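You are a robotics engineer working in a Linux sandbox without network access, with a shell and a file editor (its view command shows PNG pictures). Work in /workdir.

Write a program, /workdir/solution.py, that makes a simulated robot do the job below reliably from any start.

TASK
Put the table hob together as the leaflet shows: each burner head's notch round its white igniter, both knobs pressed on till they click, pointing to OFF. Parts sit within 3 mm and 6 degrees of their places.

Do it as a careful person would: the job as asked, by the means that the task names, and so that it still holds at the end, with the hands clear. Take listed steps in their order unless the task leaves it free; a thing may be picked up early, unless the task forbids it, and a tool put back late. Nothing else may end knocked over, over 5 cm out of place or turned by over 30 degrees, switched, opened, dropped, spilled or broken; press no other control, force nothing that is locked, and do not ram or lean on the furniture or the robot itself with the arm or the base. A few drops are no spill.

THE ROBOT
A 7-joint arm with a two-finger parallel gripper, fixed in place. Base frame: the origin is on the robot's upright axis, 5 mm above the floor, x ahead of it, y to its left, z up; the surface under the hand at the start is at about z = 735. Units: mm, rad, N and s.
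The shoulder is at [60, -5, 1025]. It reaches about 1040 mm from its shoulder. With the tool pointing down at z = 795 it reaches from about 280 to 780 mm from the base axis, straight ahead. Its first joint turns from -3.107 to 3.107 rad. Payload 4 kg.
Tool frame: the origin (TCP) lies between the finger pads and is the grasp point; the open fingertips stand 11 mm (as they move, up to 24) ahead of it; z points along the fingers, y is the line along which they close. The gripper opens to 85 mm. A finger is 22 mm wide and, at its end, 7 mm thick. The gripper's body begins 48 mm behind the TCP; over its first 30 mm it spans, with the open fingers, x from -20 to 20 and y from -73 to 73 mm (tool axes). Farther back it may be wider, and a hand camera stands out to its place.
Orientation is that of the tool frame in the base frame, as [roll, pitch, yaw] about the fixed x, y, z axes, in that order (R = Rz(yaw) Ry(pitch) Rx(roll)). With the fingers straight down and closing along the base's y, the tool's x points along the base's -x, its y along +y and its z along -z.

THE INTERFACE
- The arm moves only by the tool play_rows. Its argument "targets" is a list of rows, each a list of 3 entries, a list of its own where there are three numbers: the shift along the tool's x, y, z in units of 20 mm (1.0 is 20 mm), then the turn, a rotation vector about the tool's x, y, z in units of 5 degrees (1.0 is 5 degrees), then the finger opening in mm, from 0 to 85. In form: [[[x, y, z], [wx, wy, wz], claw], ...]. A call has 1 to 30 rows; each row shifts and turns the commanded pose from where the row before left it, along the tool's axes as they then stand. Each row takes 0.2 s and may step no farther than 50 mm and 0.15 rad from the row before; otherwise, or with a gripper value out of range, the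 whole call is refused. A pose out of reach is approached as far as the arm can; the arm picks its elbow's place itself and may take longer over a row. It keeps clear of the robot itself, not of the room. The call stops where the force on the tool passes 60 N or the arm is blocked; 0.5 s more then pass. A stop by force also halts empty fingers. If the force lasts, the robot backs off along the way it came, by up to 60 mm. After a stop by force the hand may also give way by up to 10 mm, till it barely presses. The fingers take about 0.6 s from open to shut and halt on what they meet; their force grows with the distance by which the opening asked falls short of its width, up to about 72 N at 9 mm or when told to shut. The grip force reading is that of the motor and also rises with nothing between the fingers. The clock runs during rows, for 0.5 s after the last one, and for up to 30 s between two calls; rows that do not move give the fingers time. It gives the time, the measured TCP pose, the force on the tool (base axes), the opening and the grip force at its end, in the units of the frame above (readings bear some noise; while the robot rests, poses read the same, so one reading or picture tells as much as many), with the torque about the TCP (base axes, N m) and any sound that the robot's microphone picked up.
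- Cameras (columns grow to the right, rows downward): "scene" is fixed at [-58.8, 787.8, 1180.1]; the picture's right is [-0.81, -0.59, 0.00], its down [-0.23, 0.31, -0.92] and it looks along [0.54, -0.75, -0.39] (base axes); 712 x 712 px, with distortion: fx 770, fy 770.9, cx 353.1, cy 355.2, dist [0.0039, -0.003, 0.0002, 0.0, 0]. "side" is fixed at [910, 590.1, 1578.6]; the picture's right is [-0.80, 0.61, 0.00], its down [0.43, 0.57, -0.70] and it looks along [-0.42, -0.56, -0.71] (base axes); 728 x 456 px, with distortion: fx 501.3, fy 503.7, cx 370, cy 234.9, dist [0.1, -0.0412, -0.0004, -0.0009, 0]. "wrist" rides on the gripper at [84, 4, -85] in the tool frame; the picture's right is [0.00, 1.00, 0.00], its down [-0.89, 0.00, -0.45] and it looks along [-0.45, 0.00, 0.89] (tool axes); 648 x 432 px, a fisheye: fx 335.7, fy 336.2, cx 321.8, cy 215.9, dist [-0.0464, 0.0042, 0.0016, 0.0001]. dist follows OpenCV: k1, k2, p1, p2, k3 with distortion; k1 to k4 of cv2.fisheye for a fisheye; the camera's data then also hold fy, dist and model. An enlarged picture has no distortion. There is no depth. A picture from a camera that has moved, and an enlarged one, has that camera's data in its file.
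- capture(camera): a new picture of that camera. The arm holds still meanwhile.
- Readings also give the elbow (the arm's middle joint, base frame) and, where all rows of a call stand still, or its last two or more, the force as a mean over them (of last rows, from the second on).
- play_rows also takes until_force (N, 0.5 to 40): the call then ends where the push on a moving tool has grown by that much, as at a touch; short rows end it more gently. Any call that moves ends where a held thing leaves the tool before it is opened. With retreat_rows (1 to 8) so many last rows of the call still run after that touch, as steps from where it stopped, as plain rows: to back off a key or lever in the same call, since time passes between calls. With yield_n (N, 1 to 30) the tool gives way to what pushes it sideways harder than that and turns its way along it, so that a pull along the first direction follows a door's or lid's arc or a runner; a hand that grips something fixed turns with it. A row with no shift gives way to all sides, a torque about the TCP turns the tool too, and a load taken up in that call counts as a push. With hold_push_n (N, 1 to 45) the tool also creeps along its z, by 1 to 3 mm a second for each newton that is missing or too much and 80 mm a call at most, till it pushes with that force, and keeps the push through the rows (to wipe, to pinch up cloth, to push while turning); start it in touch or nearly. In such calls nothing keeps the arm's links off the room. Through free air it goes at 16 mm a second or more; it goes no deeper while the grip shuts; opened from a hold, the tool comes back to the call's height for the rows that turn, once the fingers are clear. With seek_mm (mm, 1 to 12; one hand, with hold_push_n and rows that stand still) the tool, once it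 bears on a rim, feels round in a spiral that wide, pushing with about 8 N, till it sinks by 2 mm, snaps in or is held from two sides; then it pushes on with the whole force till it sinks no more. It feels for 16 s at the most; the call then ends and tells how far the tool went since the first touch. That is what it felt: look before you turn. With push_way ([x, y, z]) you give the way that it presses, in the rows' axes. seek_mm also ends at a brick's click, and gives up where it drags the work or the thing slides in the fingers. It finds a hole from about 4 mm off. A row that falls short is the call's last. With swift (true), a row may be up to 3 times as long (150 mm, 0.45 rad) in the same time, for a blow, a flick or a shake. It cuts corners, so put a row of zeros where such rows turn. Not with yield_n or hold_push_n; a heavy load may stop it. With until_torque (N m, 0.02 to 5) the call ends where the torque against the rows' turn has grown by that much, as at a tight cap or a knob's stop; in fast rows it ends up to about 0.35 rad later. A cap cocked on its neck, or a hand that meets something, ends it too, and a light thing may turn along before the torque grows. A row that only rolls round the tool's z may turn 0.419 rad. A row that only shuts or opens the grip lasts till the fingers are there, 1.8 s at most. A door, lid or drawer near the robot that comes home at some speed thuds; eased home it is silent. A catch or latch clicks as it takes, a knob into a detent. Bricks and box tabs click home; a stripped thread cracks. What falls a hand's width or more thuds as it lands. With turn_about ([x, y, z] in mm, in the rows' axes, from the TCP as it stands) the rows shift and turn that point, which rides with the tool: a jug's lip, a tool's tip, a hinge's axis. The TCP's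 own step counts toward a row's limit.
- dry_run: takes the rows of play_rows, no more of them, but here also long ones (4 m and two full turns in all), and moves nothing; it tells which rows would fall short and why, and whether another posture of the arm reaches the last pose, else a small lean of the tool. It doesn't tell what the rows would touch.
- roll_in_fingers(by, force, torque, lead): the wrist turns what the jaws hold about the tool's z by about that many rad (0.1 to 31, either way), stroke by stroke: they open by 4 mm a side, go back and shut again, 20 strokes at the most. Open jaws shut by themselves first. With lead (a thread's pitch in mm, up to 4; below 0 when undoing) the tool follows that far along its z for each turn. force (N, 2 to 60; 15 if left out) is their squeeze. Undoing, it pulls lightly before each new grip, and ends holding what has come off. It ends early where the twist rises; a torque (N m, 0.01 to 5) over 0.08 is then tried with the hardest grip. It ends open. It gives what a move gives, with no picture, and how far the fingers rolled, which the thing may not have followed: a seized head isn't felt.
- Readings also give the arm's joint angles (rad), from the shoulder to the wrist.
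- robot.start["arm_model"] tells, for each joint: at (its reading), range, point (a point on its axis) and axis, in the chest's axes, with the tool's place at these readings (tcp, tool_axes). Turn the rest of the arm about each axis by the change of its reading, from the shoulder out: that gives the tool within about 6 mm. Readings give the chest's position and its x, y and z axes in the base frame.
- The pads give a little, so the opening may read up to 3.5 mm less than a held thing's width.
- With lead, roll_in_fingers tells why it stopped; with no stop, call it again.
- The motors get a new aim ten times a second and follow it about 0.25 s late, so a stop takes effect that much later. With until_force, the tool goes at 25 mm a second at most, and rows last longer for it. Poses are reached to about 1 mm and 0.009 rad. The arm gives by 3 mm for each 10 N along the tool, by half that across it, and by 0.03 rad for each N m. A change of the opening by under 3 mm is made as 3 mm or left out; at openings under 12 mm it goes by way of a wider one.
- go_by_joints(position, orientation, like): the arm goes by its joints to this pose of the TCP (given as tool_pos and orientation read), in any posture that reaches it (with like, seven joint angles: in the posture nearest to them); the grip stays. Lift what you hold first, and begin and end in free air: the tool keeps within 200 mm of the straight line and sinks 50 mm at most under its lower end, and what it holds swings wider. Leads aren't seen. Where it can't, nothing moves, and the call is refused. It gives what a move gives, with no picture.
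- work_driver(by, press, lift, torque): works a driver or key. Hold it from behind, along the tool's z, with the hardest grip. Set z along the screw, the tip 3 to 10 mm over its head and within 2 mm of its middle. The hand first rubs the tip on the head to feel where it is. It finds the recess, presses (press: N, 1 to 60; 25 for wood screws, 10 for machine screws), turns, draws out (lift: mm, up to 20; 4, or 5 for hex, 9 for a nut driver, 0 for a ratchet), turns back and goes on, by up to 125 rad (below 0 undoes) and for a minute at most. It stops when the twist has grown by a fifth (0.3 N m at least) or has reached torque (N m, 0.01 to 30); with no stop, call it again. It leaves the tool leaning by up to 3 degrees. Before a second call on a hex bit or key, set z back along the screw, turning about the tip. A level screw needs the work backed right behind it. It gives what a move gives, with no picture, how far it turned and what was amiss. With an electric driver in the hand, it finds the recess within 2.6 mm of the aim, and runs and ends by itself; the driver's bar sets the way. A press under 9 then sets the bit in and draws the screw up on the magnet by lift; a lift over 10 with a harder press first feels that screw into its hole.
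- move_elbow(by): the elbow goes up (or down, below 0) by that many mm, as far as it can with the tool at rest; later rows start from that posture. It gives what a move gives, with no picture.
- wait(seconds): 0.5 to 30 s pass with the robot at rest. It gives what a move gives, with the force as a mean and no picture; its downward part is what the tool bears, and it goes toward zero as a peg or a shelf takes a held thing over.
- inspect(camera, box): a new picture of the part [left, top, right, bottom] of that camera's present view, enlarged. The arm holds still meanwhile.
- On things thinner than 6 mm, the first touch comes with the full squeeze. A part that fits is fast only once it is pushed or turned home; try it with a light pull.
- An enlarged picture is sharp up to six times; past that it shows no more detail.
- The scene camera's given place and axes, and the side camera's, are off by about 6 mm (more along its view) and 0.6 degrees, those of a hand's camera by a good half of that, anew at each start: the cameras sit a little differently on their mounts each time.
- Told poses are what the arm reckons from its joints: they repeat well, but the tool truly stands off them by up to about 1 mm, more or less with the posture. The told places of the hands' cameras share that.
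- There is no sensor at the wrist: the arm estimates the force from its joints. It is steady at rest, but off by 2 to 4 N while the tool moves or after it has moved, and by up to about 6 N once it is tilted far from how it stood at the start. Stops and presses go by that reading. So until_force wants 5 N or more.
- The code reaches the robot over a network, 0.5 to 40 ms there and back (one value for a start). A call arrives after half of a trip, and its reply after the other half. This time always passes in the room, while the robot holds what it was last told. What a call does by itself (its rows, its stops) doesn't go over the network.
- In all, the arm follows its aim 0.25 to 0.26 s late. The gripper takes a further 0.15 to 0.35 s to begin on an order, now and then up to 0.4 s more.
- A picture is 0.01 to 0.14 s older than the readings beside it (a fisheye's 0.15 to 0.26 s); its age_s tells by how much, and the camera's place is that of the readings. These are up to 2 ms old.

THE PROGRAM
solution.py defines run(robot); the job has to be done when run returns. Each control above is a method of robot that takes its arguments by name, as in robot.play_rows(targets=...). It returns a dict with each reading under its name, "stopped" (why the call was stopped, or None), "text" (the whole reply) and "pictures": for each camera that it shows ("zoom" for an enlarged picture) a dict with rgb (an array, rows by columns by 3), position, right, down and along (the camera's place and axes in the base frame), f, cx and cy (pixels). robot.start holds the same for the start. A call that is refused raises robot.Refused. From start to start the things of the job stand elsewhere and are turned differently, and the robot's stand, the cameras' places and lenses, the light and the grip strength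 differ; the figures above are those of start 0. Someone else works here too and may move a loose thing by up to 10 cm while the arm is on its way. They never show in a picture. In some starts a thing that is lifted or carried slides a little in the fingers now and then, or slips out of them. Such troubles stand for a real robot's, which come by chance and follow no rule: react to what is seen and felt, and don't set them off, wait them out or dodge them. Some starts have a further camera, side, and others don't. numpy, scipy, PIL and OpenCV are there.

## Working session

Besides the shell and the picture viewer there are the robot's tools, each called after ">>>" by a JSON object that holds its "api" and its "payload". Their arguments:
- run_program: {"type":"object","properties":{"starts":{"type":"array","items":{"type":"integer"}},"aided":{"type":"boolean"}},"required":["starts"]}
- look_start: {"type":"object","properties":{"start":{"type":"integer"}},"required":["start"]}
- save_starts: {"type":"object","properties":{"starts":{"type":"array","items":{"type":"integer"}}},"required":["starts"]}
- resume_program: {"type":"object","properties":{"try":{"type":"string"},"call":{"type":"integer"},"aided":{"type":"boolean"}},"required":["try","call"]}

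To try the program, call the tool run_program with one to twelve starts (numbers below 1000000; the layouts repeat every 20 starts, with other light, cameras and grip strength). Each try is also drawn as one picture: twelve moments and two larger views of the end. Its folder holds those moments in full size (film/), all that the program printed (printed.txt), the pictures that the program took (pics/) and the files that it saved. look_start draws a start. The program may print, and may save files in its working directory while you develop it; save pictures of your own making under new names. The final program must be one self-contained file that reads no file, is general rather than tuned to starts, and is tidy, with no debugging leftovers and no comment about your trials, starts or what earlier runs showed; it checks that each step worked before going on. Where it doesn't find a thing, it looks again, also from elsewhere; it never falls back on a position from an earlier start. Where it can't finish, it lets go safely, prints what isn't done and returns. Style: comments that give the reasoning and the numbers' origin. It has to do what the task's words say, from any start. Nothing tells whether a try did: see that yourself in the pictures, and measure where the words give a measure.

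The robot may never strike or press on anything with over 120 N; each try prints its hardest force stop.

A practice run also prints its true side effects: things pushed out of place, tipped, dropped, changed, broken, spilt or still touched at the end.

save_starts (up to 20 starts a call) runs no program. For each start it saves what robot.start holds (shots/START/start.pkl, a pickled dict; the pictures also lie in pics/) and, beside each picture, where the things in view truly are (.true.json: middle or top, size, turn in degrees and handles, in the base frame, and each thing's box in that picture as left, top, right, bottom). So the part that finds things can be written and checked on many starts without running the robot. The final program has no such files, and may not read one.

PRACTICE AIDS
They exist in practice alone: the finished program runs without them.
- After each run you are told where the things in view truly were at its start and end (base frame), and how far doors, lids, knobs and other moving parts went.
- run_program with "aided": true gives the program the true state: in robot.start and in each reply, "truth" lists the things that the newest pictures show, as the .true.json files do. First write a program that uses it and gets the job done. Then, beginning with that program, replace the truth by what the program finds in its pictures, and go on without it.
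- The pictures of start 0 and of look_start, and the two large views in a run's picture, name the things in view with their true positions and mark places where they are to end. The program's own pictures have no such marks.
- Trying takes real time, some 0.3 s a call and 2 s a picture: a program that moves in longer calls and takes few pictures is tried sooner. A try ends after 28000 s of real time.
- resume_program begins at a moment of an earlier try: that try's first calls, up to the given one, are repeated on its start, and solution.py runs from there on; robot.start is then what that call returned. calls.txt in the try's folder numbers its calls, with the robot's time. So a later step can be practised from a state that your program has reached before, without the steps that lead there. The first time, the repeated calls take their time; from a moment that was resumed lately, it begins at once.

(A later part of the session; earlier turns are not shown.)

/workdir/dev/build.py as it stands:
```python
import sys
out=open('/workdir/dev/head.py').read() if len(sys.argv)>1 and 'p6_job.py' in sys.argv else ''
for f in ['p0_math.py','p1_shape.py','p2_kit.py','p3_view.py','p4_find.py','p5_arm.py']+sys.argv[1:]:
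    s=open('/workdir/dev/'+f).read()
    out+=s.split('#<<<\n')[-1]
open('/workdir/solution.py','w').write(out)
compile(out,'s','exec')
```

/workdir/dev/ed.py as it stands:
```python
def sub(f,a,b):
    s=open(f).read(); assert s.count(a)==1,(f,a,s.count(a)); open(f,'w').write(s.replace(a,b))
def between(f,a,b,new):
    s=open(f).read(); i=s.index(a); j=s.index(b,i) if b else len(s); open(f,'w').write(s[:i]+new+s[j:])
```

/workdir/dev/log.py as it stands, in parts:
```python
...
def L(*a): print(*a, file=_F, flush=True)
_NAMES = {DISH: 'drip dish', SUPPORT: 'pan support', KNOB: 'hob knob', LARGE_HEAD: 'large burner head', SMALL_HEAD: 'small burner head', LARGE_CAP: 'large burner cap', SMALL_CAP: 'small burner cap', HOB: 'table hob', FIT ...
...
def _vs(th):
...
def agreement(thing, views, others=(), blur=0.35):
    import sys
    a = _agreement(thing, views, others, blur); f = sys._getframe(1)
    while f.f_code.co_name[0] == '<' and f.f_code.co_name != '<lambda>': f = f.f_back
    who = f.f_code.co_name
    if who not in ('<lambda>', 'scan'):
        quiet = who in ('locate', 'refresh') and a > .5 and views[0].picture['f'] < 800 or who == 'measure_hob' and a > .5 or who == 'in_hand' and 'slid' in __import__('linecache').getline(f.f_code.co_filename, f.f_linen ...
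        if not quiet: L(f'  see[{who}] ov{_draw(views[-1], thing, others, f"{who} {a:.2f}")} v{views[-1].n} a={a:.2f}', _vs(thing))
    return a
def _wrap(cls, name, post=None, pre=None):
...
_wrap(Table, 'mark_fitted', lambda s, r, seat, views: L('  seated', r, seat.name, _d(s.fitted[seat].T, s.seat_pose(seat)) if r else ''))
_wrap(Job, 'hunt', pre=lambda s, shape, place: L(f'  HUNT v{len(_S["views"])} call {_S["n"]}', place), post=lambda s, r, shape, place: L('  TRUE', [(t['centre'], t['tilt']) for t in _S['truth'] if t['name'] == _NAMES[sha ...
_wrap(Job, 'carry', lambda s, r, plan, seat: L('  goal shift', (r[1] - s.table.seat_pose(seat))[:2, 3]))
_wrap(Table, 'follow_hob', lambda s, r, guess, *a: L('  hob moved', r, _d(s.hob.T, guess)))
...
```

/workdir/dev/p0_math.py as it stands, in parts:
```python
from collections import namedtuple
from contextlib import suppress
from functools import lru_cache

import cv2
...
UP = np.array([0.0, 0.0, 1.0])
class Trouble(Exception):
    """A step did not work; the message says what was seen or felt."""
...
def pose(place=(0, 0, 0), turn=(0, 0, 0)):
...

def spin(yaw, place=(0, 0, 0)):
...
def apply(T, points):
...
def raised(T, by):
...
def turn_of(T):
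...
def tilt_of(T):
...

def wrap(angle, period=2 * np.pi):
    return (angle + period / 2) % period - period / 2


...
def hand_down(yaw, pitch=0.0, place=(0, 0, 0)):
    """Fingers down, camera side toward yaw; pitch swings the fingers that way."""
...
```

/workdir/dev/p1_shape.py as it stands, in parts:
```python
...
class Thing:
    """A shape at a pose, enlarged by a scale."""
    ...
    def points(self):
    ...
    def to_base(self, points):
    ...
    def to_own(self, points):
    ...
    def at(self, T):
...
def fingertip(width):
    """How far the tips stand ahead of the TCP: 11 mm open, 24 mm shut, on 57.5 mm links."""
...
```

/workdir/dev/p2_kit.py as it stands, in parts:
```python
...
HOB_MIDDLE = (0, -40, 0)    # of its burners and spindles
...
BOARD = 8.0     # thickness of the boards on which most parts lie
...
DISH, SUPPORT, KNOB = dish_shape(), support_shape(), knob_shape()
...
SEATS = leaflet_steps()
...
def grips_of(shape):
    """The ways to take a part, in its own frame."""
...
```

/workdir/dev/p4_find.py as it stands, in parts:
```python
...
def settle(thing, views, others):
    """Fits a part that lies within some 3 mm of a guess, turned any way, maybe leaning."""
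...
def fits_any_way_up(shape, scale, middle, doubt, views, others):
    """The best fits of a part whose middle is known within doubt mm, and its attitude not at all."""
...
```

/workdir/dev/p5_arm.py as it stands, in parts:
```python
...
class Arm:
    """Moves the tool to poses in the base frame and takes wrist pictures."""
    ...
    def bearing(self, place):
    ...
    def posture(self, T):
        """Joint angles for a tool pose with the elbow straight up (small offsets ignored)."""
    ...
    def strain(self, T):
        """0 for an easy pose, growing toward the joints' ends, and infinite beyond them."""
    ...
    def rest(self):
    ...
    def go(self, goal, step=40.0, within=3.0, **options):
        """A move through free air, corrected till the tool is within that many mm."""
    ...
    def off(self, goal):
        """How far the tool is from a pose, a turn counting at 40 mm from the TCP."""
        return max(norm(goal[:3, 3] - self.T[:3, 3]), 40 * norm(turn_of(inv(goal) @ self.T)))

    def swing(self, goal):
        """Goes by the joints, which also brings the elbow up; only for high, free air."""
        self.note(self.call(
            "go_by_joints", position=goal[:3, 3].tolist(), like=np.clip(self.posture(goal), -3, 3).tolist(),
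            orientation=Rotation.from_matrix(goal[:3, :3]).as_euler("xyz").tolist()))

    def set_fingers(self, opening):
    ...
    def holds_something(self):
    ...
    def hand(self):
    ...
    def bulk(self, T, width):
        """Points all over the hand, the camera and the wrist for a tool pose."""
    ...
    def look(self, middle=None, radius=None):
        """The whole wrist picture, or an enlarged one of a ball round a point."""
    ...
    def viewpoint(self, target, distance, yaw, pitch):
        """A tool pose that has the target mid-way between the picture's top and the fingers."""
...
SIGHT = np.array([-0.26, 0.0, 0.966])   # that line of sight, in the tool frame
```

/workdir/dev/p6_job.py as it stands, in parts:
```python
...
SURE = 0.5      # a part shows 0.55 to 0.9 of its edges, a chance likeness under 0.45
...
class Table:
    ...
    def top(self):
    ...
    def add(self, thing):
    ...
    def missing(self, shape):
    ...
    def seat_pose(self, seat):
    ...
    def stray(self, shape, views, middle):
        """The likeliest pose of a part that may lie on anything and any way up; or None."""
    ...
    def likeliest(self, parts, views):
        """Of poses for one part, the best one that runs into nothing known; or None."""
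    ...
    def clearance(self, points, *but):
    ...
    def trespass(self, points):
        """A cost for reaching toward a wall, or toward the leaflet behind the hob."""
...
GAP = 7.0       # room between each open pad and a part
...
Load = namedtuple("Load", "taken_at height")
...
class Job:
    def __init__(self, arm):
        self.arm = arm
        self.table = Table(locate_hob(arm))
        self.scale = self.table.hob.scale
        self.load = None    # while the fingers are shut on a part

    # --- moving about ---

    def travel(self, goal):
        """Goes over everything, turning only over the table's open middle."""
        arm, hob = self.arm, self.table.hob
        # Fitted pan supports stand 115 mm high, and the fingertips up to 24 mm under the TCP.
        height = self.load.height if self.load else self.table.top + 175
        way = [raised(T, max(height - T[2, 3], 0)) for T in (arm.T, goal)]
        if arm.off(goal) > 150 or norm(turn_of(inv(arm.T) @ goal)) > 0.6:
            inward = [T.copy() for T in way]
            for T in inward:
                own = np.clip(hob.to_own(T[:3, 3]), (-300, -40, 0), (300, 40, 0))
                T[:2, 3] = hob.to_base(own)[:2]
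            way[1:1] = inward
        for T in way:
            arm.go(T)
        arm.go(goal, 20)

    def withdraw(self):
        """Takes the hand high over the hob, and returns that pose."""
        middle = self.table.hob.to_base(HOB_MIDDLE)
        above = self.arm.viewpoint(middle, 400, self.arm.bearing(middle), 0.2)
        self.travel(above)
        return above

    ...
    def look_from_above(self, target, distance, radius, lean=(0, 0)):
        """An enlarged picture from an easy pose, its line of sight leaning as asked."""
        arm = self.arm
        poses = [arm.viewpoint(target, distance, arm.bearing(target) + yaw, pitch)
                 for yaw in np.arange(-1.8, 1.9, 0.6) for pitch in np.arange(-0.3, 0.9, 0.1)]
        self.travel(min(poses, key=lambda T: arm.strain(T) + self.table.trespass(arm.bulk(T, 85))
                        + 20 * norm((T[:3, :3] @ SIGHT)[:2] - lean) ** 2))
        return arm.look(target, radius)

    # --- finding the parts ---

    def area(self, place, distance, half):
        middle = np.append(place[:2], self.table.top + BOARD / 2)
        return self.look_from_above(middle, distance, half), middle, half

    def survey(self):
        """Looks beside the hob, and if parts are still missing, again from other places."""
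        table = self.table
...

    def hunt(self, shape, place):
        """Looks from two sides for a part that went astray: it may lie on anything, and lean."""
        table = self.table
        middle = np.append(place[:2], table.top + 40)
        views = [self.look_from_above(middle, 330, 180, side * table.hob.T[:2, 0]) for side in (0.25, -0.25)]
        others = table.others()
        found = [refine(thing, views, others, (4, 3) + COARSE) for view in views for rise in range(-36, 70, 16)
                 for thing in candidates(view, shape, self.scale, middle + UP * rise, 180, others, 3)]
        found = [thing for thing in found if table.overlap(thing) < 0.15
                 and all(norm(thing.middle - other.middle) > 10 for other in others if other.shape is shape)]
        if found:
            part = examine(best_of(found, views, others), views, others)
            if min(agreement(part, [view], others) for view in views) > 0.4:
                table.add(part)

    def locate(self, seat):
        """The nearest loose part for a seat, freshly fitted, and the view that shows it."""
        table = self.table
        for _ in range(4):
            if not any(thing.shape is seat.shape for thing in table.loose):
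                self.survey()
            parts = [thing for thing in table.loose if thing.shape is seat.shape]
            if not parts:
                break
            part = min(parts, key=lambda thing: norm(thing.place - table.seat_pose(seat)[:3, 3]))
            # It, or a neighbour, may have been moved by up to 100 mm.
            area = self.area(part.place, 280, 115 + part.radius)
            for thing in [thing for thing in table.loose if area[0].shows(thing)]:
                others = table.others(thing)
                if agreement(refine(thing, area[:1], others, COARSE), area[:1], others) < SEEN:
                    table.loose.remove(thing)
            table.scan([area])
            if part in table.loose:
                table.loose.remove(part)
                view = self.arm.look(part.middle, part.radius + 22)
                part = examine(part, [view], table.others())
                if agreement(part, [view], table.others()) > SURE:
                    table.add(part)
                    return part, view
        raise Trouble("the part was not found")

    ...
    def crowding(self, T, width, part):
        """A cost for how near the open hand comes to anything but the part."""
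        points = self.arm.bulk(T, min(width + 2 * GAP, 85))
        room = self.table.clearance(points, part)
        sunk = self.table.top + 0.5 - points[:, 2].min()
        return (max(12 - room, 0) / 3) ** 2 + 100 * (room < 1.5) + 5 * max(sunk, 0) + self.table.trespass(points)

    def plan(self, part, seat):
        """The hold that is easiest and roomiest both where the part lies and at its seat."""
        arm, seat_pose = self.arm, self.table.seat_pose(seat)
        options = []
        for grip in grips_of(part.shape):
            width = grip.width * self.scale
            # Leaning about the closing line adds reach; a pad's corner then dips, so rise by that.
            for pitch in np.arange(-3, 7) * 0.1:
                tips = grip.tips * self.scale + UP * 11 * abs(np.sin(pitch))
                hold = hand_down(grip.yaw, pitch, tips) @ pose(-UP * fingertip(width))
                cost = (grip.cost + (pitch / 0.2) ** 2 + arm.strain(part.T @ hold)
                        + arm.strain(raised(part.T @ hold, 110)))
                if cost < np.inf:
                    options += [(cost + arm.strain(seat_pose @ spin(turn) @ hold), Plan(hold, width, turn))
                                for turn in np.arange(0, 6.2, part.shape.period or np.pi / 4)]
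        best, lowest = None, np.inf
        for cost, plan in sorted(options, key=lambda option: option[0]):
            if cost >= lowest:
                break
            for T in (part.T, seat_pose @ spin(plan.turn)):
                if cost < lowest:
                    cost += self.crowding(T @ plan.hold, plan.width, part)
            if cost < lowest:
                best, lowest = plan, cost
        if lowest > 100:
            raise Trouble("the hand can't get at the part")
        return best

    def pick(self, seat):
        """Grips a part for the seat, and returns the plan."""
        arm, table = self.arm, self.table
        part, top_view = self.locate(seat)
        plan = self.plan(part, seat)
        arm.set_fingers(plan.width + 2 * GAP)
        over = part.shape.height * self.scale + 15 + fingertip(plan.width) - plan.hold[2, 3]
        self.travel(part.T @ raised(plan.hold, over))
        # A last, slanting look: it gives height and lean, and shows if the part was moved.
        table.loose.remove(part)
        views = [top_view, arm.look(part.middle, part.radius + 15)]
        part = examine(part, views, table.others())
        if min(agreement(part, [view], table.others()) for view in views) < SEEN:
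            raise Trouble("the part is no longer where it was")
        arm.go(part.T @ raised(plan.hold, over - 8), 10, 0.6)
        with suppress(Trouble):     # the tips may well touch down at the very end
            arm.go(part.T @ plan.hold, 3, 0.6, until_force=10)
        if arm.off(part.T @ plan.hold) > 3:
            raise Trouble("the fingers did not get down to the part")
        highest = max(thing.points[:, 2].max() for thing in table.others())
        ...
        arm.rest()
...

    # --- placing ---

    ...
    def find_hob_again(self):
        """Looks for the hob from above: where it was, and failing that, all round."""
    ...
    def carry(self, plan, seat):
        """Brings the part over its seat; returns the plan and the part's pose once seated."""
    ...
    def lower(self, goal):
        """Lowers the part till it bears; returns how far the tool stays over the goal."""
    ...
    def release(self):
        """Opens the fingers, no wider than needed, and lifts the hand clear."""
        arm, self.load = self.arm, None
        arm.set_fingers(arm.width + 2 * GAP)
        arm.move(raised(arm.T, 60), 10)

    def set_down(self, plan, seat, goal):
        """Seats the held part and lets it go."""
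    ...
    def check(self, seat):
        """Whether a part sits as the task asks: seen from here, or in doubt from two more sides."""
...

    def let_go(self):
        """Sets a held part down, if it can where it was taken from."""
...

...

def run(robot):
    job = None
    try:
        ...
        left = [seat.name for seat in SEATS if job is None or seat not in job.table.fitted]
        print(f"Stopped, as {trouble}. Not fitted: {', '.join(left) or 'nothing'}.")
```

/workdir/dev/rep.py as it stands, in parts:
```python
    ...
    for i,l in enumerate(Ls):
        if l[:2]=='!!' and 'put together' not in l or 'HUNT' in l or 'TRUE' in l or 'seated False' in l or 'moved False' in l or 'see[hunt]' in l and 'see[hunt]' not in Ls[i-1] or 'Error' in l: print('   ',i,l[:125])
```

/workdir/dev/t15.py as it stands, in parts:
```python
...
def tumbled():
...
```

```bash
cd /workdir/runs && grep -h -B12 -E "Refused" 012_start*/log.txt | grep -E "twist|Refused|off" | cut -c1-330 | head; sed -n 56,70p 012_start10/log.txt | cut -c1-250; sed -n 30,41p 012_start6/log.txt | cut -c1-250
```

```text
  plan w44 pitch 0 roll 0.0 0.2 strain 0.0 0.0 crowd 0.0 0.0
    #195 play_rows {} z=923.6 F=[1.4, -0.9, -0.1] w=58.4 g=0.0  
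  see[pick] ov11 v54 a=0.73 small burner cap [521.9 -73.7 750.1] y-0 t0.1 | err [-0.1 -0.7 -1.9] y155.0 t0
  see[pick] ov12 v55 a=0.76 small burner cap [521.9 -73.7 750.1] y-0 t0.1 | err [-0.1 -0.7 -1.9] y155.0 t0
    #202 play_rows {'until_force': 10} z=769.2 F=[0.6, -0.9, 0.7] w=58.4 g=0.0  
    #204 play_rows {} z=768.7 F=[0.4, -0.6, 1.0] w=44.0 g=71.4  
    #211 play_rows {} z=876.4 F=[1.4, 0.4, 0.3] w=84.8 g=0.0  {'heard': 'thud'}
    #226 play_rows twist [-0.281, 0.986, -1.021, 0.656, -2.414, -1.801, 2.278] [664.2, 1.7, 1011.9]
    #230 play_rows {} z=1008.5 F=[0.8, -1.5, -1.1] w=84.8 g=0.0  {'out of reach, approached as far as the arm can': 'row 8 (row 8: joint 6, 7 at its end (1 is at the shoulder); short by 3.0 mm and 0.087 rad)'}
    #231 play_rows {} z=1008.1 F=[0.5, -1.5, 0.0] w=84.8 g=0.1  {'out of reach, approached as far as the arm can': 'row 1 (row 1: joint 6, 7 at its end (1 is at the shoulder); short by 4.0 mm and 0.105 rad)'}
    #232 play_rows {} z=1007.7 F=[0.6, -1.2, -0.3] w=84.8 g=0.0  {'out of reach, approached as far as the arm can': 'row 1 (row 1: joint 6, 7 at its end (1 is at the shoulder); short by 4.0 mm and 0.105 rad)'}
    #233 play_rows {} z=1006.9 F=[1.6, -0.6, 1.2] w=84.8 g=0.0  {'out of reach, approached as far as the arm can': 'row 1 (row 1: joint 6, 7 at its end (1 is at the shoulder); short by 4.0 mm and 0.105 rad)'}
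!! the arm fell short of a pose
    #235 play_rows {} z=1014.7 F=[1.5, 0.5, -1.1] w=84.8 g=0.1  {'out of reach, approached as far as the arm can': 'row 2 (row 2: joint 6, 7 at its end (1 is at the shoulder); short by 10.0 mm and 0.0 rad)'}
    #238 go_by_joints twist [0.424, 0.236, -0.038, 1.443, 0.019, 1.265, -0.028] [484.8, 205.3, 1096.8]
  see[pick] ov4 v32 a=0.76 small burner head [ 599.5 -332.2  767.8] y147 t0.2 | err [-0.5 -0.2  0.8] y147.0 t0
  see[pick] ov5 v33 a=0.82 small burner head [ 599.5 -332.2  767.8] y147 t0.2 | err [-0.5 -0.2  0.8] y147.0 t0
    off [-0.2 -0.8 -0.5 -0.1 -0.3  0.2] 
    #111 play_rows {'until_force': 10} z=782.7 F=[0.0, -2.5, 0.3] w=55.2 g=0.0  
    #113 play_rows {} z=783.0 F=[0.1, -2.4, 0.3] w=39.6 g=44.1  
    #116 play_rows twist [-0.188, 1.026, 1.005, 1.105, -0.92, 1.379, -1.6] [597.2, -333.2, 870.6]
    #118 play_rows {} z=875.9 F=[1.7, -2.1, 0.5] w=39.6 g=44.1  {'out of reach, approached as far as the arm can': 'row 16 (row 16: joint 6, 7 at its end (1 is at the shoulder); short by 2.0 mm and 0.07 rad)'}
    #119 play_rows {} z=875.6 F=[-0.5, -3.0, 0.7] w=39.6 g=44.5  {'out of reach, approached as far as the arm can': 'row 1 (row 1: joint 6, 7 at its end (1 is at the shoulder); short by 0.0 mm and 0.087 rad)'}
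    #120 play_rows {} z=875.3 F=[-0.1, -3.0, 1.2] w=39.6 g=44.1  {'out of reach, approached as far as the arm can': 'row 1 (row 1: joint 6, 7 at its end (1 is at the shoulder); short by 2.0 mm and 0.105 rad)'}
    #121 play_rows {} z=875.1 F=[0.1, -3.5, -0.6] w=39.6 g=43.8  {'out of reach, approached as far as the arm can': 'row 1 (row 1: joint 6, 7 at its end (1 is at the shoulder); short by 2.0 mm and 0.105 rad)'}
    #122 play_rows {} z=875.5 F=[-0.3, -1.6, -1.1] w=39.6 g=44.0  {'out of reach, approached as far as the arm can': 'row 1 (row 1: joint 6, 7 at its end (1 is at the shoulder); short by 2.0 mm and 0.105 rad)'}
!! the arm fell short of a pose
```

```bash
cd /workdir/runs && grep -l Refused 012_start*/printed.txt 01*/printed.txt; grep -h -E "Refused" 012_start*/printed.txt | cut -c1-400 | head -3; ls | tail -8; for d in 012_start*; do tail -2 $d/log.txt | cut -c1-200; done
```

```text
011_start6
011_start7
011_start8
011_start9
012_start10
012_start13
012_start6
012_start8
!! The hob is put together.
end 755.3783323764801
!! The hob is put together.
end 548.1205840110779
!! The hob is put together.
end 810.2745196819305
!! The hob is put together.
end 776.7855403423309
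```

```bash
cd /workdir/runs && grep -n -i -B3 "refused" 012_start*/log.txt | cut -c1-420 | head -8
```

```text
012_start13/log.txt-107-    #236 play_rows {'until_force': 9} z=781.6 F=[-1.4, -0.3, 3.0] w=12.0 g=21.3  
012_start13/log.txt-108-  lowered [-0.2  0.2 -0.3 -0.   0.1  0.1]
012_start13/log.txt-109-    #238 play_rows {} z=780.4 F=[-1.6, -0.7, 1.4] w=26.1 g=0.1  
012_start13/log.txt:110:!! the robot refused go_by_joints (it found no way there; nothing moved)
012_start13/log.txt-111-    #244 play_rows {} z=1090.4 F=[1.1, -1.1, 1.4] w=39.9 g=0.0  
012_start13/log.txt:112:!! the robot refused go_by_joints (it found no way there; nothing moved)
012_start13/log.txt-113-    #247 play_rows {} z=1090.4 F=[0.2, -0.3, 0.8] w=54.0 g=0.0  
012_start13/log.txt:114:!! the robot refused go_by_joints (it found no way there; nothing moved)
```

```bash
cd /workdir/dev && cp p6_job.py p6_bak1.txt && python3 - <<'E'
from ed import *
f='p6_job.py'
sub(f,'''        self.load = None    # while the fingers are shut on a part
''','''        self.load = None    # while the fingers are shut on a part
        self.vacated = []   # the poses from which parts were taken
        self.left_at = self.table.hob.place     # where the hand last parted from one
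''')
between(f,'    def withdraw(self)','    # --- finding the parts','''    def lookout(self):
        """A pose high over the hob."""
        middle = self.table.hob.to_base(HOB_MIDDLE)
        return self.arm.viewpoint(middle, 400, self.arm.bearing(middle), 0.2)

    def withdraw(self):
        with suppress(Trouble):     # anywhere on the way up is clear too
            self.travel(self.lookout())

    def straighten(self):
        """Undoes an elbow that has wandered to a side, or a wrist that has bent over."""
        arm = self.arm
        if abs(arm.angles[2]) > 1.0 or arm.angles[5] < 0.25:
            self.withdraw()
            if arm.off(self.lookout()) < 80:
                with suppress(Trouble):     # if it is refused, the work goes on in this posture
                    arm.swing(self.lookout())

    def look_from_above(self, target, distance, radius, lean=(0, 0)):
        """An enlarged picture from an easy pose, its line of sight leaning as asked."""
        arm, table = self.arm, self.table
        poses = [arm.viewpoint(target, distance, arm.bearing(target) + yaw, pitch)
                 for yaw in np.arange(-1.8, 1.9, 0.6) for pitch in np.arange(-0.3, 0.9, 0.1)]
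        poses.sort(key=lambda T: arm.strain(T) + table.trespass(arm.bulk(T, 85))
                   + 12 * norm((T[:3, :3] @ SIGHT)[:2] - lean) ** 2)
        for T in poses:
            if arm.strain(T) < np.inf and table.clearance(arm.bulk(T, 85)) > 20:
                self.travel(T)
                return arm.look(target, radius)
        raise Trouble("the camera can't be brought over the place")

    def look_all_round(self, target, distance, radius):
        """Pictures along the hob's four diagonals, so that its sides hide nothing from all."""
        views = []
        for quarter in range(4):
            self.straighten()
            lean = 0.45 * (self.table.hob.T @ spin((quarter + 0.5) * np.pi / 2))[:2, 0]
            with suppress(Trouble):
                views.append(self.look_from_above(target, distance, radius, lean))
        if len(views) < 2:
            raise Trouble("the place can't be seen from two sides")
        return views

''')
between(f,'    def hunt(self','    def locate(self','''    def hunt(self, shape):
        """A part that went astray, sought where the hand left it and then all round the hob."""
        table, others = self.table, self.table.others()
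        corners = [table.hob.to_base((x, y, 0)) for x in (-220, 220) for y in (-130, 110)]
        for place in [self.left_at] + sorted(corners, key=lambda corner: norm(corner - self.left_at)):
            middle = np.append(place[:2], table.top + 40)
            with suppress(Trouble):
                part = table.stray(shape, self.look_all_round(middle, 330, 180), middle)
                if part:
                    # Only from close by can a part's underside be told from its top.
                    views = self.look_all_round(part.middle, 280, part.radius + 25)
                    fits = fits_any_way_up(shape, self.scale, part.middle, 8, views, others)
                    part = table.likeliest([settle(part, views, others)] + fits, views)
                    if part and agreement(part, views, others, 0.7) > SURE:
                        return part
        raise Trouble("the stray part was not found")

''')
between(f,'''        with suppress(Trouble):     # the tips may well''','    # --- placing ---','''        self.grip(part, part.T @ plan.hold, plan.width)
        self.vacated.append(part.T)
        return plan

    def grip(self, part, T, width):
        """Slides the open fingers on to a pose, and shuts them on a part that is this wide."""
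        arm = self.arm
        with suppress(Trouble):     # the tips may well touch down at the very end
            arm.go(T, 3, 0.6, until_force=10)
        if arm.off(T) > 3:
            raise Trouble("the fingers did not get down to the part")
        highest = max(thing.points[:, 2].max() for thing in self.table.others())
        hangs = max(T[2, 3] - part.points[:, 2].min(), (inv(part.T) @ T)[2, 3])
        self.load = Load(arm.T, highest + 20 + hangs)
        arm.set_fingers(width - 9)      # 9 mm short gives the full squeeze
        arm.rest()
        if not -3.6 < arm.width - width < 2:
            raise Trouble(f"the grip is {arm.width:.1f} mm wide, not {width:.1f}")

    # --- standing up what has fallen over ---

    def plan_turning(self, part):
        """Tool poses that take a fallen part across its round side and put it down more upright.

        The closing line stays level, and the hand swings about it as far as the table lets it.
        """
        arm, table, width = self.arm, self.table, 2 * part.radius
        pivot, axis = part.to_base(grips_of(part.shape)[-1].tips + 3 * UP), part.T[:3, 2]
        yaws = np.arctan2(axis[1], axis[0]) + np.arange(12) * np.pi / 6
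        pitches = np.arange(-0.7, 1.01, 0.1)
        # Where a part lay level, the ground is flat.
        spots = sorted(self.vacated, key=lambda T: 300 * tilt_of(T) - min(table.clearance(T[None, :3, 3]), 90))
        options = []
        for yaw, pitch, aside in product(yaws, pitches, (-6, 0, 6)):
            take = hand_down(yaw, pitch, pivot) @ pose((aside, 0, 5 - fingertip(width)))
            if abs(take[:3, 1] @ axis) > 0.15:
                continue
            cost = arm.strain(take) + arm.strain(raised(take, 110)) + self.crowding(take, width, part)
            for swung in pitches[:len(pitches) * (cost < 100)]:
                put = hand_down(0, swung)
                turned = part.at(put @ inv(take) @ part.T)
                put = pose(-np.append(turned.middle[:2], turned.points[:, 2].min())) @ put
                if arm.bulk(put, width)[:, 2].min() > -2:   # the part may fall the last 2 mm
                    options.append((cost + abs(aside) / 6 + 25 * max(tilt_of(turned.T), 0.3), take, put))
        best, lowest = None, 100
        for cost, take, put in sorted(options, key=lambda option: option[0]):
            for T in [spin(yaw, spot[:3, 3]) @ put for spot in spots[:2] for yaw in yaws if cost < lowest]:
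                total = cost + arm.strain(T) + arm.strain(raised(T, 110))
                if total < lowest:
                    total += self.crowding(T, width, part)
                if total < lowest:
                    best, lowest = (take, T), total
        if best is None:
            raise Trouble("the hand can't get at the fallen part")
        return best

    def turn_up(self, part):
        arm = self.arm
        take, put = self.plan_turning(part)
        arm.set_fingers(2 * (part.radius + GAP))
        self.travel(raised(take, 40))
        self.grip(part, take, 2 * part.radius)
        self.travel(raised(put, 25))
        self.lower(raised(put, -5))     # it may have swung in the fingers, so go by feel
        self.release()

    def recover(self, shape):
        """Finds a stray part and stands it up; one that lies on its top needs two turns."""
        for _ in range(5):
            part = self.hunt(shape)
            self.left_at = part.place
            if tilt_of(part.T) < 0.5 or not shape.tumbles:
                return self.table.add(part)
            with self.attempt("standing a part up"):
                self.turn_up(part)
        raise Trouble("the fallen part could not be stood up")

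''')
sub(f,'''        arm, self.load = self.arm, None
''','''        arm = self.arm
        self.load, self.left_at = None, arm.T[:3, 3]
''')
between(f,'    def let_go(self','def run(robot)','''    def put_back(self):
        """Sets a held part down, if it can where it was taken from."""
        arm, load = self.arm, self.load
        if arm.holds_something() and arm.off(load.taken_at) > 5:
            with suppress(Trouble):
                self.travel(raised(load.taken_at, 25))
            if arm.holds_something():
                self.lower(raised(arm.T, load.taken_at[2, 3] - arm.T[2, 3]))
        self.release()

    @contextmanager
    def attempt(self, what):
        """Starts from a good posture, and after trouble says so and empties the hand."""
        try:
            self.straighten()
            yield
        except Trouble as trouble:
            print(f"{what}: {trouble}")
            if self.load:
                self.put_back()

    def fit_part(self, seat):
        for _ in range(5):
            with self.attempt(seat.name):
                plan, goal = self.carry(self.pick(seat), seat)
                self.set_down(plan, seat, goal)
                if self.check(seat):
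                    return
                raise Trouble("the part does not sit right")
            if self.table.missing(seat.shape):
                with self.attempt(seat.name):
                    self.recover(seat.shape)
        raise Trouble(f"the {seat.name} could not be fitted")

    def run(self):
        self.survey()
        for seat in SEATS:
            self.fit_part(seat)
        # What lies on top could still have been brushed; the rest is held by its seat.
        self.find_hob_again()
        for seat in SEATS:
            if seat.shape in (SUPPORT, KNOB) and not self.check(seat):
                self.left_at = self.table.seat_pose(seat)[:3, 3]
                self.recover(seat.shape)
                self.fit_part(seat)


''')
sub(f,'''or 'nothing'}.")
''','''or 'nothing'}.")
    if job:
        job.withdraw()
''')
sub(f,'''                own = np.clip(hob.to_own(T[:3, 3]), (-300, -40, 0), (300, 40, 0))
''','''                own = np.clip(hob.to_own(T[:3, 3]), (-300, -40, 0), (300, 40, 0))
''')
sub(f,'''        for T in way:
            arm.go(T)
''','''        for T in way:
            arm.go(T, 25 if self.load else 40)
''')
sub('p0_math.py','import suppress\nfrom functools import lru_cache\n','import contextmanager, suppress\nfrom functools import lru_cache\nfrom itertools import product\n')
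between('log.py',"_wrap(Job, 'hunt'","_wrap(Job, 'carry'",'''_wrap(Job, 'hunt', pre=lambda s, shape: L(f'  HUNT v{len(_S["views"])} call {_S["n"]} t={time.time() - _S["t0"]:.0f}', s.left_at), post=lambda s, r, shape: L('  FOUND', _vs(r), 'hobxyz', s.table.hob.to_own(r.middle)))
_wrap(Table, 'stray', lambda s, r, shape, *a: L('  STRAY', _vs(r) if r else None, 'TRUE', [(t['centre'], t['tilt']) for t in _S['truth'] if t['name'] == _NAMES[shape]]))
def _pt(s, r, part):
    A, B = r; w = 2 * part.radius
    L(f'  TURN t={time.time() - _S["t0"]:.0f} pitch {np.degrees(np.arcsin(A[2, 0])):.0f} {np.degrees(np.arcsin(B[2, 0])):.0f} tilt {np.degrees(tilt_of(B @ inv(A) @ part.T)):.0f} strain {s.arm.strain(A):.1f} {s.arm.strain(B):.1f} crowd {s.crowding(A, w, part):.1f} {s.crowding(B, w, part):.1f}', s.arm.posture(A), s.arm.posture(B))
_wrap(Job, 'plan_turning', _pt)
''')
sub('log.py',"('<lambda>', 'scan')","('<lambda>', 'scan', 'stray')")
sub('rep.py',"or 'TRUE' in l","or 'FOUND' in l or 'TURN' in l or 'STRAY None' in l")
sub('rep.py'," or 'see[hunt]' in l and 'see[hunt]' not in Ls[i-1]","")
E
cat > drop.py <<'E'
#<<<


# ===== harness: tumble parts, then let the job recover =====
_carry = Job.carry; _done = set()
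def _dropcarry(self, plan, seat):
    arm, table = self.arm, self.table; i = SEATS.index(seat)
    if i in _done or i not in (2, 3, 4, 5, 8, 9): return _carry(self, plan, seat)
    _done.add(i); rng = np.random.default_rng(int(abs(table.hob.place[0]) * 10) + i)
    arm.go(raised(arm.T, 25), 6)
    side = np.sign(seat.place[0]); r = seat.shape.radius
    kind = rng.integers(3)
    x = side * (179 + rng.uniform(0.1, 0.7) * r) if kind == 0 else side * (165 if kind == 1 else 240)
    goal = table.hob.T @ spin(plan.turn, np.array([x, -80 if i > 7 or kind == 1 else -20, 60]) * self.scale) @ plan.hold
    if kind: goal = min((hand_down(y, 1.0, goal[:3, 3] + 15 * UP) for y in np.arange(0, 6.2, .3)), key=lambda T: arm.strain(T) + self.crowding(T, 60, None))
    self.travel(goal); arm.rest(); self.release()
    raise Trouble("HARNESS DROP")
Job.carry = _dropcarry
E
python3 build.py p6_job.py log.py drop.py && cat > t18.py <<'E'
from t15 import *
import types
st=pickle.load(open(glob.glob('/workdir/shots/*/start.pkl')[0],'rb'))
for j,(nm,sh,sc,tab,V,C,t) in enumerate(tumbled()):
    if t['tilt']<30 or j%2!=int(sys.argv[1]): continue
    oth=tab.others()
    try: T=np.load(f'/tmp/T{nm}.npy')
    except:
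        T=tab.likeliest(fits_any_way_up(sh,sc,np.array(t['centre']),8,V+C,oth),V+C).T; np.save(f'/tmp/T{nm}.npy',T)
    part=Thing(sh,T,sc)
    J=Job.__new__(Job); J.arm=Arm(types.SimpleNamespace(start=st)); J.table=tab; J.scale=sc
    ls=tab.loose; tab.loose=[]; [tab.add(x) for x in ls]
    J.vacated=[x.T for x in ls if x.shape is DISH]; tab.loose=[x for x in ls if x.shape is not DISH]
    t0=time.time()
    try:
        A,B=J.plan_turning(part);w=2*part.radius;s=J
        print(nm,t['tilt'],tab.hob.to_own(part.middle).round(),f'{time.time()-t0:.0f}s pitch {np.degrees(np.arcsin(A[2, 0])):.0f} {np.degrees(np.arcsin(B[2, 0])):.0f} tilt {np.degrees(tilt_of(B @ inv(A) @ part.T)):.0f} strain {s.arm.strain(A):.1f} {s.arm.strain(B):.1f} crowd {s.crowding(A, w, part):.1f} {s.crowding(B, w, part):.1f} low {s.arm.bulk(A,w)[:,2].min()-tab.top:.1f} part low {part.points[:,2].min()-tab.top:.1f}', s.arm.posture(A)[3:], s.arm.posture(B)[3:])
    except Trouble as e: print(nm,e)
E
export OMP_NUM_THREADS=1 OPENBLAS_NUM_THREADS=1; python3 t18.py 0 > /tmp/a0 & python3 t18.py 1 > /tmp/a1; wait; cat /tmp/a0 /tmp/a1
```

```text
10:2 the hand can't get at the fallen part
10:4 167 [-227.  -24.  -45.] 1s pitch -40 57 tilt 69 strain 0.0 0.5 crowd 0.0 0.0 low 1.6 part low 2.1 [0.75 0.48 1.63 0.7 ] [ 0.67 -0.83  1.68  2.26]
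10:9 132 [ 213. -136.  -45.] 0s pitch -6 57 tilt 67 strain 0.1 0.6 crowd 1.1 0.0 low 9.7 part low 0.4 [1.75 0.15 0.68 1.13] [ 0.83 -0.87  1.55  2.3 ]
6:5 165 [228. -17. -46.] 1s pitch -40 57 tilt 70 strain 0.0 1.0 crowd 0.0 0.0 low 0.0 part low 1.6 [ 0.99 -0.29  1.62 -0.37] [ 0.97  0.7   1.66 -2.5 ]
10:3 the hand can't get at the fallen part
10:8 90 [-311. -146.  -35.] 0s pitch -23 52 tilt 15 strain 0.5 0.5 crowd 0.1 0.0 low 13.7 part low 6.2 [ 1.93 -0.9   0.46 -1.23] [ 0.66 -0.75  1.64  2.26]
6:2 176 [-246.   53.  -43.] 2s pitch 57 -40 tilt 80 strain 0.8 0.0 crowd 0.2 0.0 low 7.6 part low 1.2 [ 1.1   0.99  1.35 -2.35] [1.26 0.59 1.32 0.71]
13:5 170 [213. -35. -51.] 1s pitch -40 57 tilt 82 strain 0.0 1.6 crowd 1.8 0.0 low -0.1 part low 2.4 [ 1.38 -0.59  1.23 -0.6 ] [ 1.49 -0.88  1.3   2.65]
```

```bash
cd /workdir/dev && python3 - <<'E'
from ed import *
f='p6_job.py'
sub('p0_math.py','def wrap(','''def apart(A, B):
    """How far two poses differ, a turn counting at 40 mm from the origin."""
    return max(norm(A[:3, 3] - B[:3, 3]), 40 * norm(turn_of(inv(A) @ B)))


def wrap(''')
between('p5_arm.py','''        """How far the tool is from''','    def swing','''        return apart(self.T, goal)

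''')
sub(f,'''        self.left_at = self.table.hob.place ''','''        self.missed = []    # tool poses at which a grip failed
        self.left_at = self.table.hob.place ''')
between(f,'''        """A cost for how near the open''','    def plan(','''        """A cost for how near the open hand comes to anything but the part."""
        table, points = self.table, self.arm.bulk(T, min(width + 2 * GAP, 85))
        room = table.clearance(points, part)
        sunk = max(table.top + 0.5 - points[:, 2].min(), 0)
        # Where a grip has failed, something unseen may be in the way.
        misses = sum(apart(T, other) < 20 for other in self.missed)
        return (max(12 - room, 0) / 3) ** 2 + 100 * (room < 1.5) + 5 * (sunk + misses) + table.trespass(points)

''')
between(f,'    def grip(self','    def turn_up(','''    def grip(self, part, T, width, slack=3):
        """Slides the open fingers on to a pose, and shuts them on a part that is this wide."""
        arm = self.arm
        self.missed.append(T)
        with suppress(Trouble):     # the tips may well touch down at the very end
            arm.go(T, 3, 0.6, until_force=10)
        if arm.off(T) > slack:
            raise Trouble("the fingers did not get down to the part")
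        highest = max(thing.points[:, 2].max() for thing in self.table.others())
        hangs = max(T[2, 3] - part.points[:, 2].min(), (inv(part.T) @ T)[2, 3])
        self.load = Load(arm.T, highest + 20 + hangs)
        arm.set_fingers(width - 9)      # 9 mm short gives the full squeeze
        arm.rest()
        if not -3.6 < arm.width - width < 2:
            raise Trouble(f"the grip is {arm.width:.1f} mm wide, not {width:.1f}")
        self.missed.pop()

    # --- standing up what has fallen over ---

    def effort(self, T, part):
        """The cost of bringing the hand down to a pose, with the fingers round a fallen part."""
        strain = self.arm.strain(T) + self.arm.strain(raised(T, 110))
        return strain + self.crowding(T, 2 * part.radius, part) if strain < np.inf else strain

    def plan_turning(self, part):
        """Tool poses that take a fallen part across its round side and put it down more upright.

        In between, the hand swings about the closing line, as far as the table lets it.
        """
        width = 2 * part.radius
        pivot, axis = part.to_base(grips_of(part.shape)[-1].tips + 3 * UP), part.T[:3, 2]
        yaws = np.arctan2(axis[1], axis[0]) + np.arange(12) * np.pi / 6
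        pitches = np.arange(-0.7, 1.01, 0.1)    # beyond these, the camera or the palm touches down
        options = []
        for yaw, pitch, roll, aside in product(yaws, pitches, (0, -0.3, 0.3, -0.6, 0.6), (0, -6, 6)):
            take = pose(pivot, roll * axis) @ hand_down(yaw, pitch) @ pose((aside, 0, 5 - fingertip(width)))
            cost = self.effort(take, part) if abs(take[:3, 1] @ axis) < 0.15 else np.inf
            for put in [hand_down(0, swung) for swung in pitches if cost < 100]:
                turned = part.at(put @ inv(take) @ part.T)
                put[:3, 3] = -np.append(turned.middle[:2], turned.points[:, 2].min())
                if self.arm.bulk(put, width)[:, 2].min() > -2:      # the part may fall the last 2 mm
                    lean = max(tilt_of(turned.T), 0.3)
                    options.append((cost + 5 * abs(roll) + abs(aside) / 6 + 25 * lean, take, put))
        # Where a part lay level, the ground is flat.
        spots = sorted(self.vacated, key=lambda T: 300 * tilt_of(T) - self.table.clearance(T[None, :3, 3]))
        best, lowest = None, 100
        for cost, take, put in sorted(options, key=lambda option: option[0]):
            for T in [spin(yaw, spot[:3, 3]) @ put for spot in spots[:2] for yaw in yaws if cost + 1 < lowest]:
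                total = cost + self.effort(T, part)
                if total < lowest:
                    best, lowest = (take, T), total
        if best is None:
            raise Trouble("the hand can't get at the fallen part")
        return best

''')
sub(f,"self.grip(part, take, 2 * part.radius)","self.grip(part, take, 2 * part.radius, BOARD)   # a finger may come down on a board")
sub('t18.py',"J.scale=sc","J.scale=sc; J.missed=[]")
E
export OMP_NUM_THREADS=1 OPENBLAS_NUM_THREADS=1; python3 t18.py 0 > /tmp/a0 & python3 t18.py 1 > /tmp/a1; wait; cat /tmp/a0 /tmp/a1;  python3 build.py p6_job.py log.py drop.py
```

```text
10:2 the hand can't get at the fallen part
10:4 167 [-227.  -24.  -45.] 3s pitch -40 57 tilt 69 strain 0.0 0.5 crowd 0.0 0.0 low 1.6 part low 2.1 [0.75 0.48 1.63 0.7 ] [ 0.67 -0.83  1.68  2.26]
10:9 132 [ 213. -136.  -45.] 1s pitch -18 57 tilt 56 strain 0.2 0.6 crowd 0.9 0.0 low 4.9 part low 0.4 [1.96 0.86 0.51 0.44] [ 0.83 -0.87  1.55  2.3 ]
6:5 165 [228. -17. -46.] 4s pitch -40 57 tilt 70 strain 0.0 1.0 crowd 0.0 0.0 low 0.0 part low 1.6 [ 0.99 -0.29  1.62 -0.37] [ 0.97  0.7   1.66 -2.5 ]
10:3 90 [213. 218. -38.] 1s pitch -5 57 tilt 27 strain 0.2 0.6 crowd 14.8 0.0 low 5.4 part low -2.1 [ 0.59 -0.23  1.06 -1.11] [ 0.75  0.77  1.69 -2.36]
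10:8 90 [-311. -146.  -35.] 1s pitch -23 52 tilt 15 strain 0.5 0.5 crowd 0.1 0.0 low 13.7 part low 6.2 [ 1.93 -0.9   0.46 -1.23] [ 0.66 -0.75  1.64  2.26]
6:2 176 [-246.   53.  -43.] 7s pitch 57 -40 tilt 80 strain 0.8 0.0 crowd 0.2 0.0 low 7.6 part low 1.2 [ 1.1   0.99  1.35 -2.35] [1.26 0.59 1.32 0.71]
13:5 170 [213. -35. -51.] 5s pitch -40 57 tilt 82 strain 0.0 1.6 crowd 1.8 0.0 low -0.1 part low 2.4 [ 1.38 -0.59  1.23 -0.6 ] [ 1.49 -0.88  1.3   2.65]
```

```bash
cd /workdir/dev && python3 - <<'E'
from ed import *
f='p6_job.py'
open('p2_kit.py','a').write('''

PITCHES = np.arange(-0.7, 1.01, 0.1)    # beyond these, the camera or the palm touches the table


def takes_of(part):
    """Tool poses and grip widths for a part that has fallen over."""
    axis, across, thick = part.T[:3, 2], 2 * part.radius, part.shape.height * part.scale
    facing = np.arctan2(axis[1], axis[0])
    pivot = part.to_base(grips_of(part.shape)[-1].tips + 3 * UP)
    for twelfth, pitch, roll, aside in product(range(12), PITCHES, (0, -0.3, 0.3, -0.6, 0.6), (0, -6, 6)):
        T = pose(pivot, roll * axis) @ hand_down(facing + twelfth * np.pi / 6, pitch)
        if abs(T[:3, 1] @ axis) < 0.15:
            yield T @ pose((aside, 0, 5 - fingertip(across))), across
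    # Held by its faces it can't be turned up, but it can be fetched out of a corner.
    on_edge = spin(facing, part.middle) @ pose(turn=(0, tilt_of(part.T) - np.pi / 2, 0))
    for yaw, pitch in product((-np.pi / 2, np.pi / 2), PITCHES):
        yield on_edge @ hand_down(yaw, pitch) @ pose(-UP * fingertip(thick)), thick
''')
between(f,'    def effort(self','    def recover(','''    def effort(self, T, width, part):
        """The cost of bringing the hand straight down to a pose."""
        strain = self.arm.strain(T) + self.arm.strain(raised(T, 110))
        return strain + self.crowding(T, width, part) if strain < np.inf else strain

    def plan_turning(self, part):
        """Where the tool takes a fallen part and puts it down more upright, and the grip's width.

        In between, the hand swings about the closing line as far as the table lets it.
        """
        options = []
        for take, width in takes_of(part):
            # Best with the closing line level, and the part in the middle of the pads.
            aside = apply(inv(take), part.middle)[0]
            cost = self.effort(take, width, part) + 5 * abs(take[2, 1]) + abs(aside) / 6
            for put in [hand_down(0, pitch) for pitch in PITCHES if cost < 100]:
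                turned = part.at(put @ inv(take) @ part.T)
                put[:3, 3] = -np.append(turned.middle[:2], turned.points[:, 2].min())
                if self.arm.bulk(put, width)[:, 2].min() > -2:      # the part may fall the last 2 mm
                    options.append((cost + 25 * max(tilt_of(turned.T), 0.3), take, put, width))
        # Where a part lay level, the ground is flat.
        spots = sorted(self.vacated, key=lambda T: 300 * tilt_of(T) - self.table.clearance(T[None, :3, 3]))
        best, lowest = None, 100
        for cost, take, put, width in sorted(options, key=lambda option: option[0]):
            if cost + 1 > lowest:
                break
            for spot, twelfth in product(spots[:2], range(12)):
                T = spin(twelfth * np.pi / 6, spot[:3, 3]) @ put
                total = cost + self.effort(T, width, part)
                if total < lowest:
                    best, lowest = (take, T, width), total
        if best is None:
            raise Trouble("the hand can't get at the fallen part")
        return best

    def turn_up(self, part):
        take, put, width = self.plan_turning(part)
        self.arm.set_fingers(width + 2 * GAP)
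        self.travel(raised(take, 45))
        self.grip(part, take, width, BOARD)     # a finger may come down on a board
        self.travel(raised(put, 25))
        self.lower(raised(put, -5))     # it may have swung in the fingers, so go by feel
        self.release()

''')
sub('t18.py',"A,B=J.plan_turning(part);w=2*part.radius;","A,B,w=J.plan_turning(part);")
sub('log.py',"A, B = r; w = 2 * part.radius","A, B, w = r")
sub('log.py',"TURN t=","TURN w{w:.0f} t=")
E
export OMP_NUM_THREADS=1 OPENBLAS_NUM_THREADS=1; python3 t18.py 0 > /tmp/a0 & python3 t18.py 1 > /tmp/a1; wait; cat /tmp/a0 /tmp/a1 | cut -c1-130;  python3 build.py p6_job.py log.py drop.py
```

```text
10:2 110 [-210.   46.  -27.] 1s pitch -21 -17 tilt 90 strain 0.0 0.1 crowd 0.0 0.0 low 20.2 part low 2.4 [1.45 0.75 0.79 0.54] [ 1
10:4 167 [-227.  -24.  -45.] 3s pitch -40 57 tilt 69 strain 0.0 0.7 crowd 0.0 0.0 low 1.6 part low 2.1 [0.75 0.48 1.63 0.7 ] [ 0.8
10:9 132 [ 213. -136.  -45.] 1s pitch -18 57 tilt 56 strain 0.2 0.7 crowd 0.9 0.0 low 4.9 part low 0.4 [1.96 0.86 0.51 0.44] [ 0.8
6:5 165 [228. -17. -46.] 4s pitch -40 57 tilt 70 strain 0.0 1.1 crowd 0.0 0.0 low 0.0 part low 1.6 [ 0.99 -0.29  1.62 -0.37] [ 1.1
10:3 90 [213. 218. -38.] 1s pitch -5 57 tilt 27 strain 0.3 0.7 crowd 14.9 0.0 low 4.8 part low -2.1 [ 0.56 -0.23  1.07 -1.1 ] [ 0.
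10:8 90 [-311. -146.  -35.] 1s pitch -17 57 tilt 15 strain 0.4 0.7 crowd 0.0 0.0 low 12.8 part low 6.2 [ 1.89 -0.61  0.46 -1.55] [
6:2 176 [-246.   53.  -43.] 7s pitch -39 57 tilt 81 strain 0.2 1.0 crowd 0.1 0.0 low 4.6 part low 1.2 [1.4  0.91 0.93 1.  ] [ 1.12
13:5 170 [213. -35. -51.] 6s pitch -40 57 tilt 82 strain 0.0 1.3 crowd 0.5 0.9 low -0.2 part low 2.4 [ 1.32 -0.55  1.28 -0.59] [ 1
```

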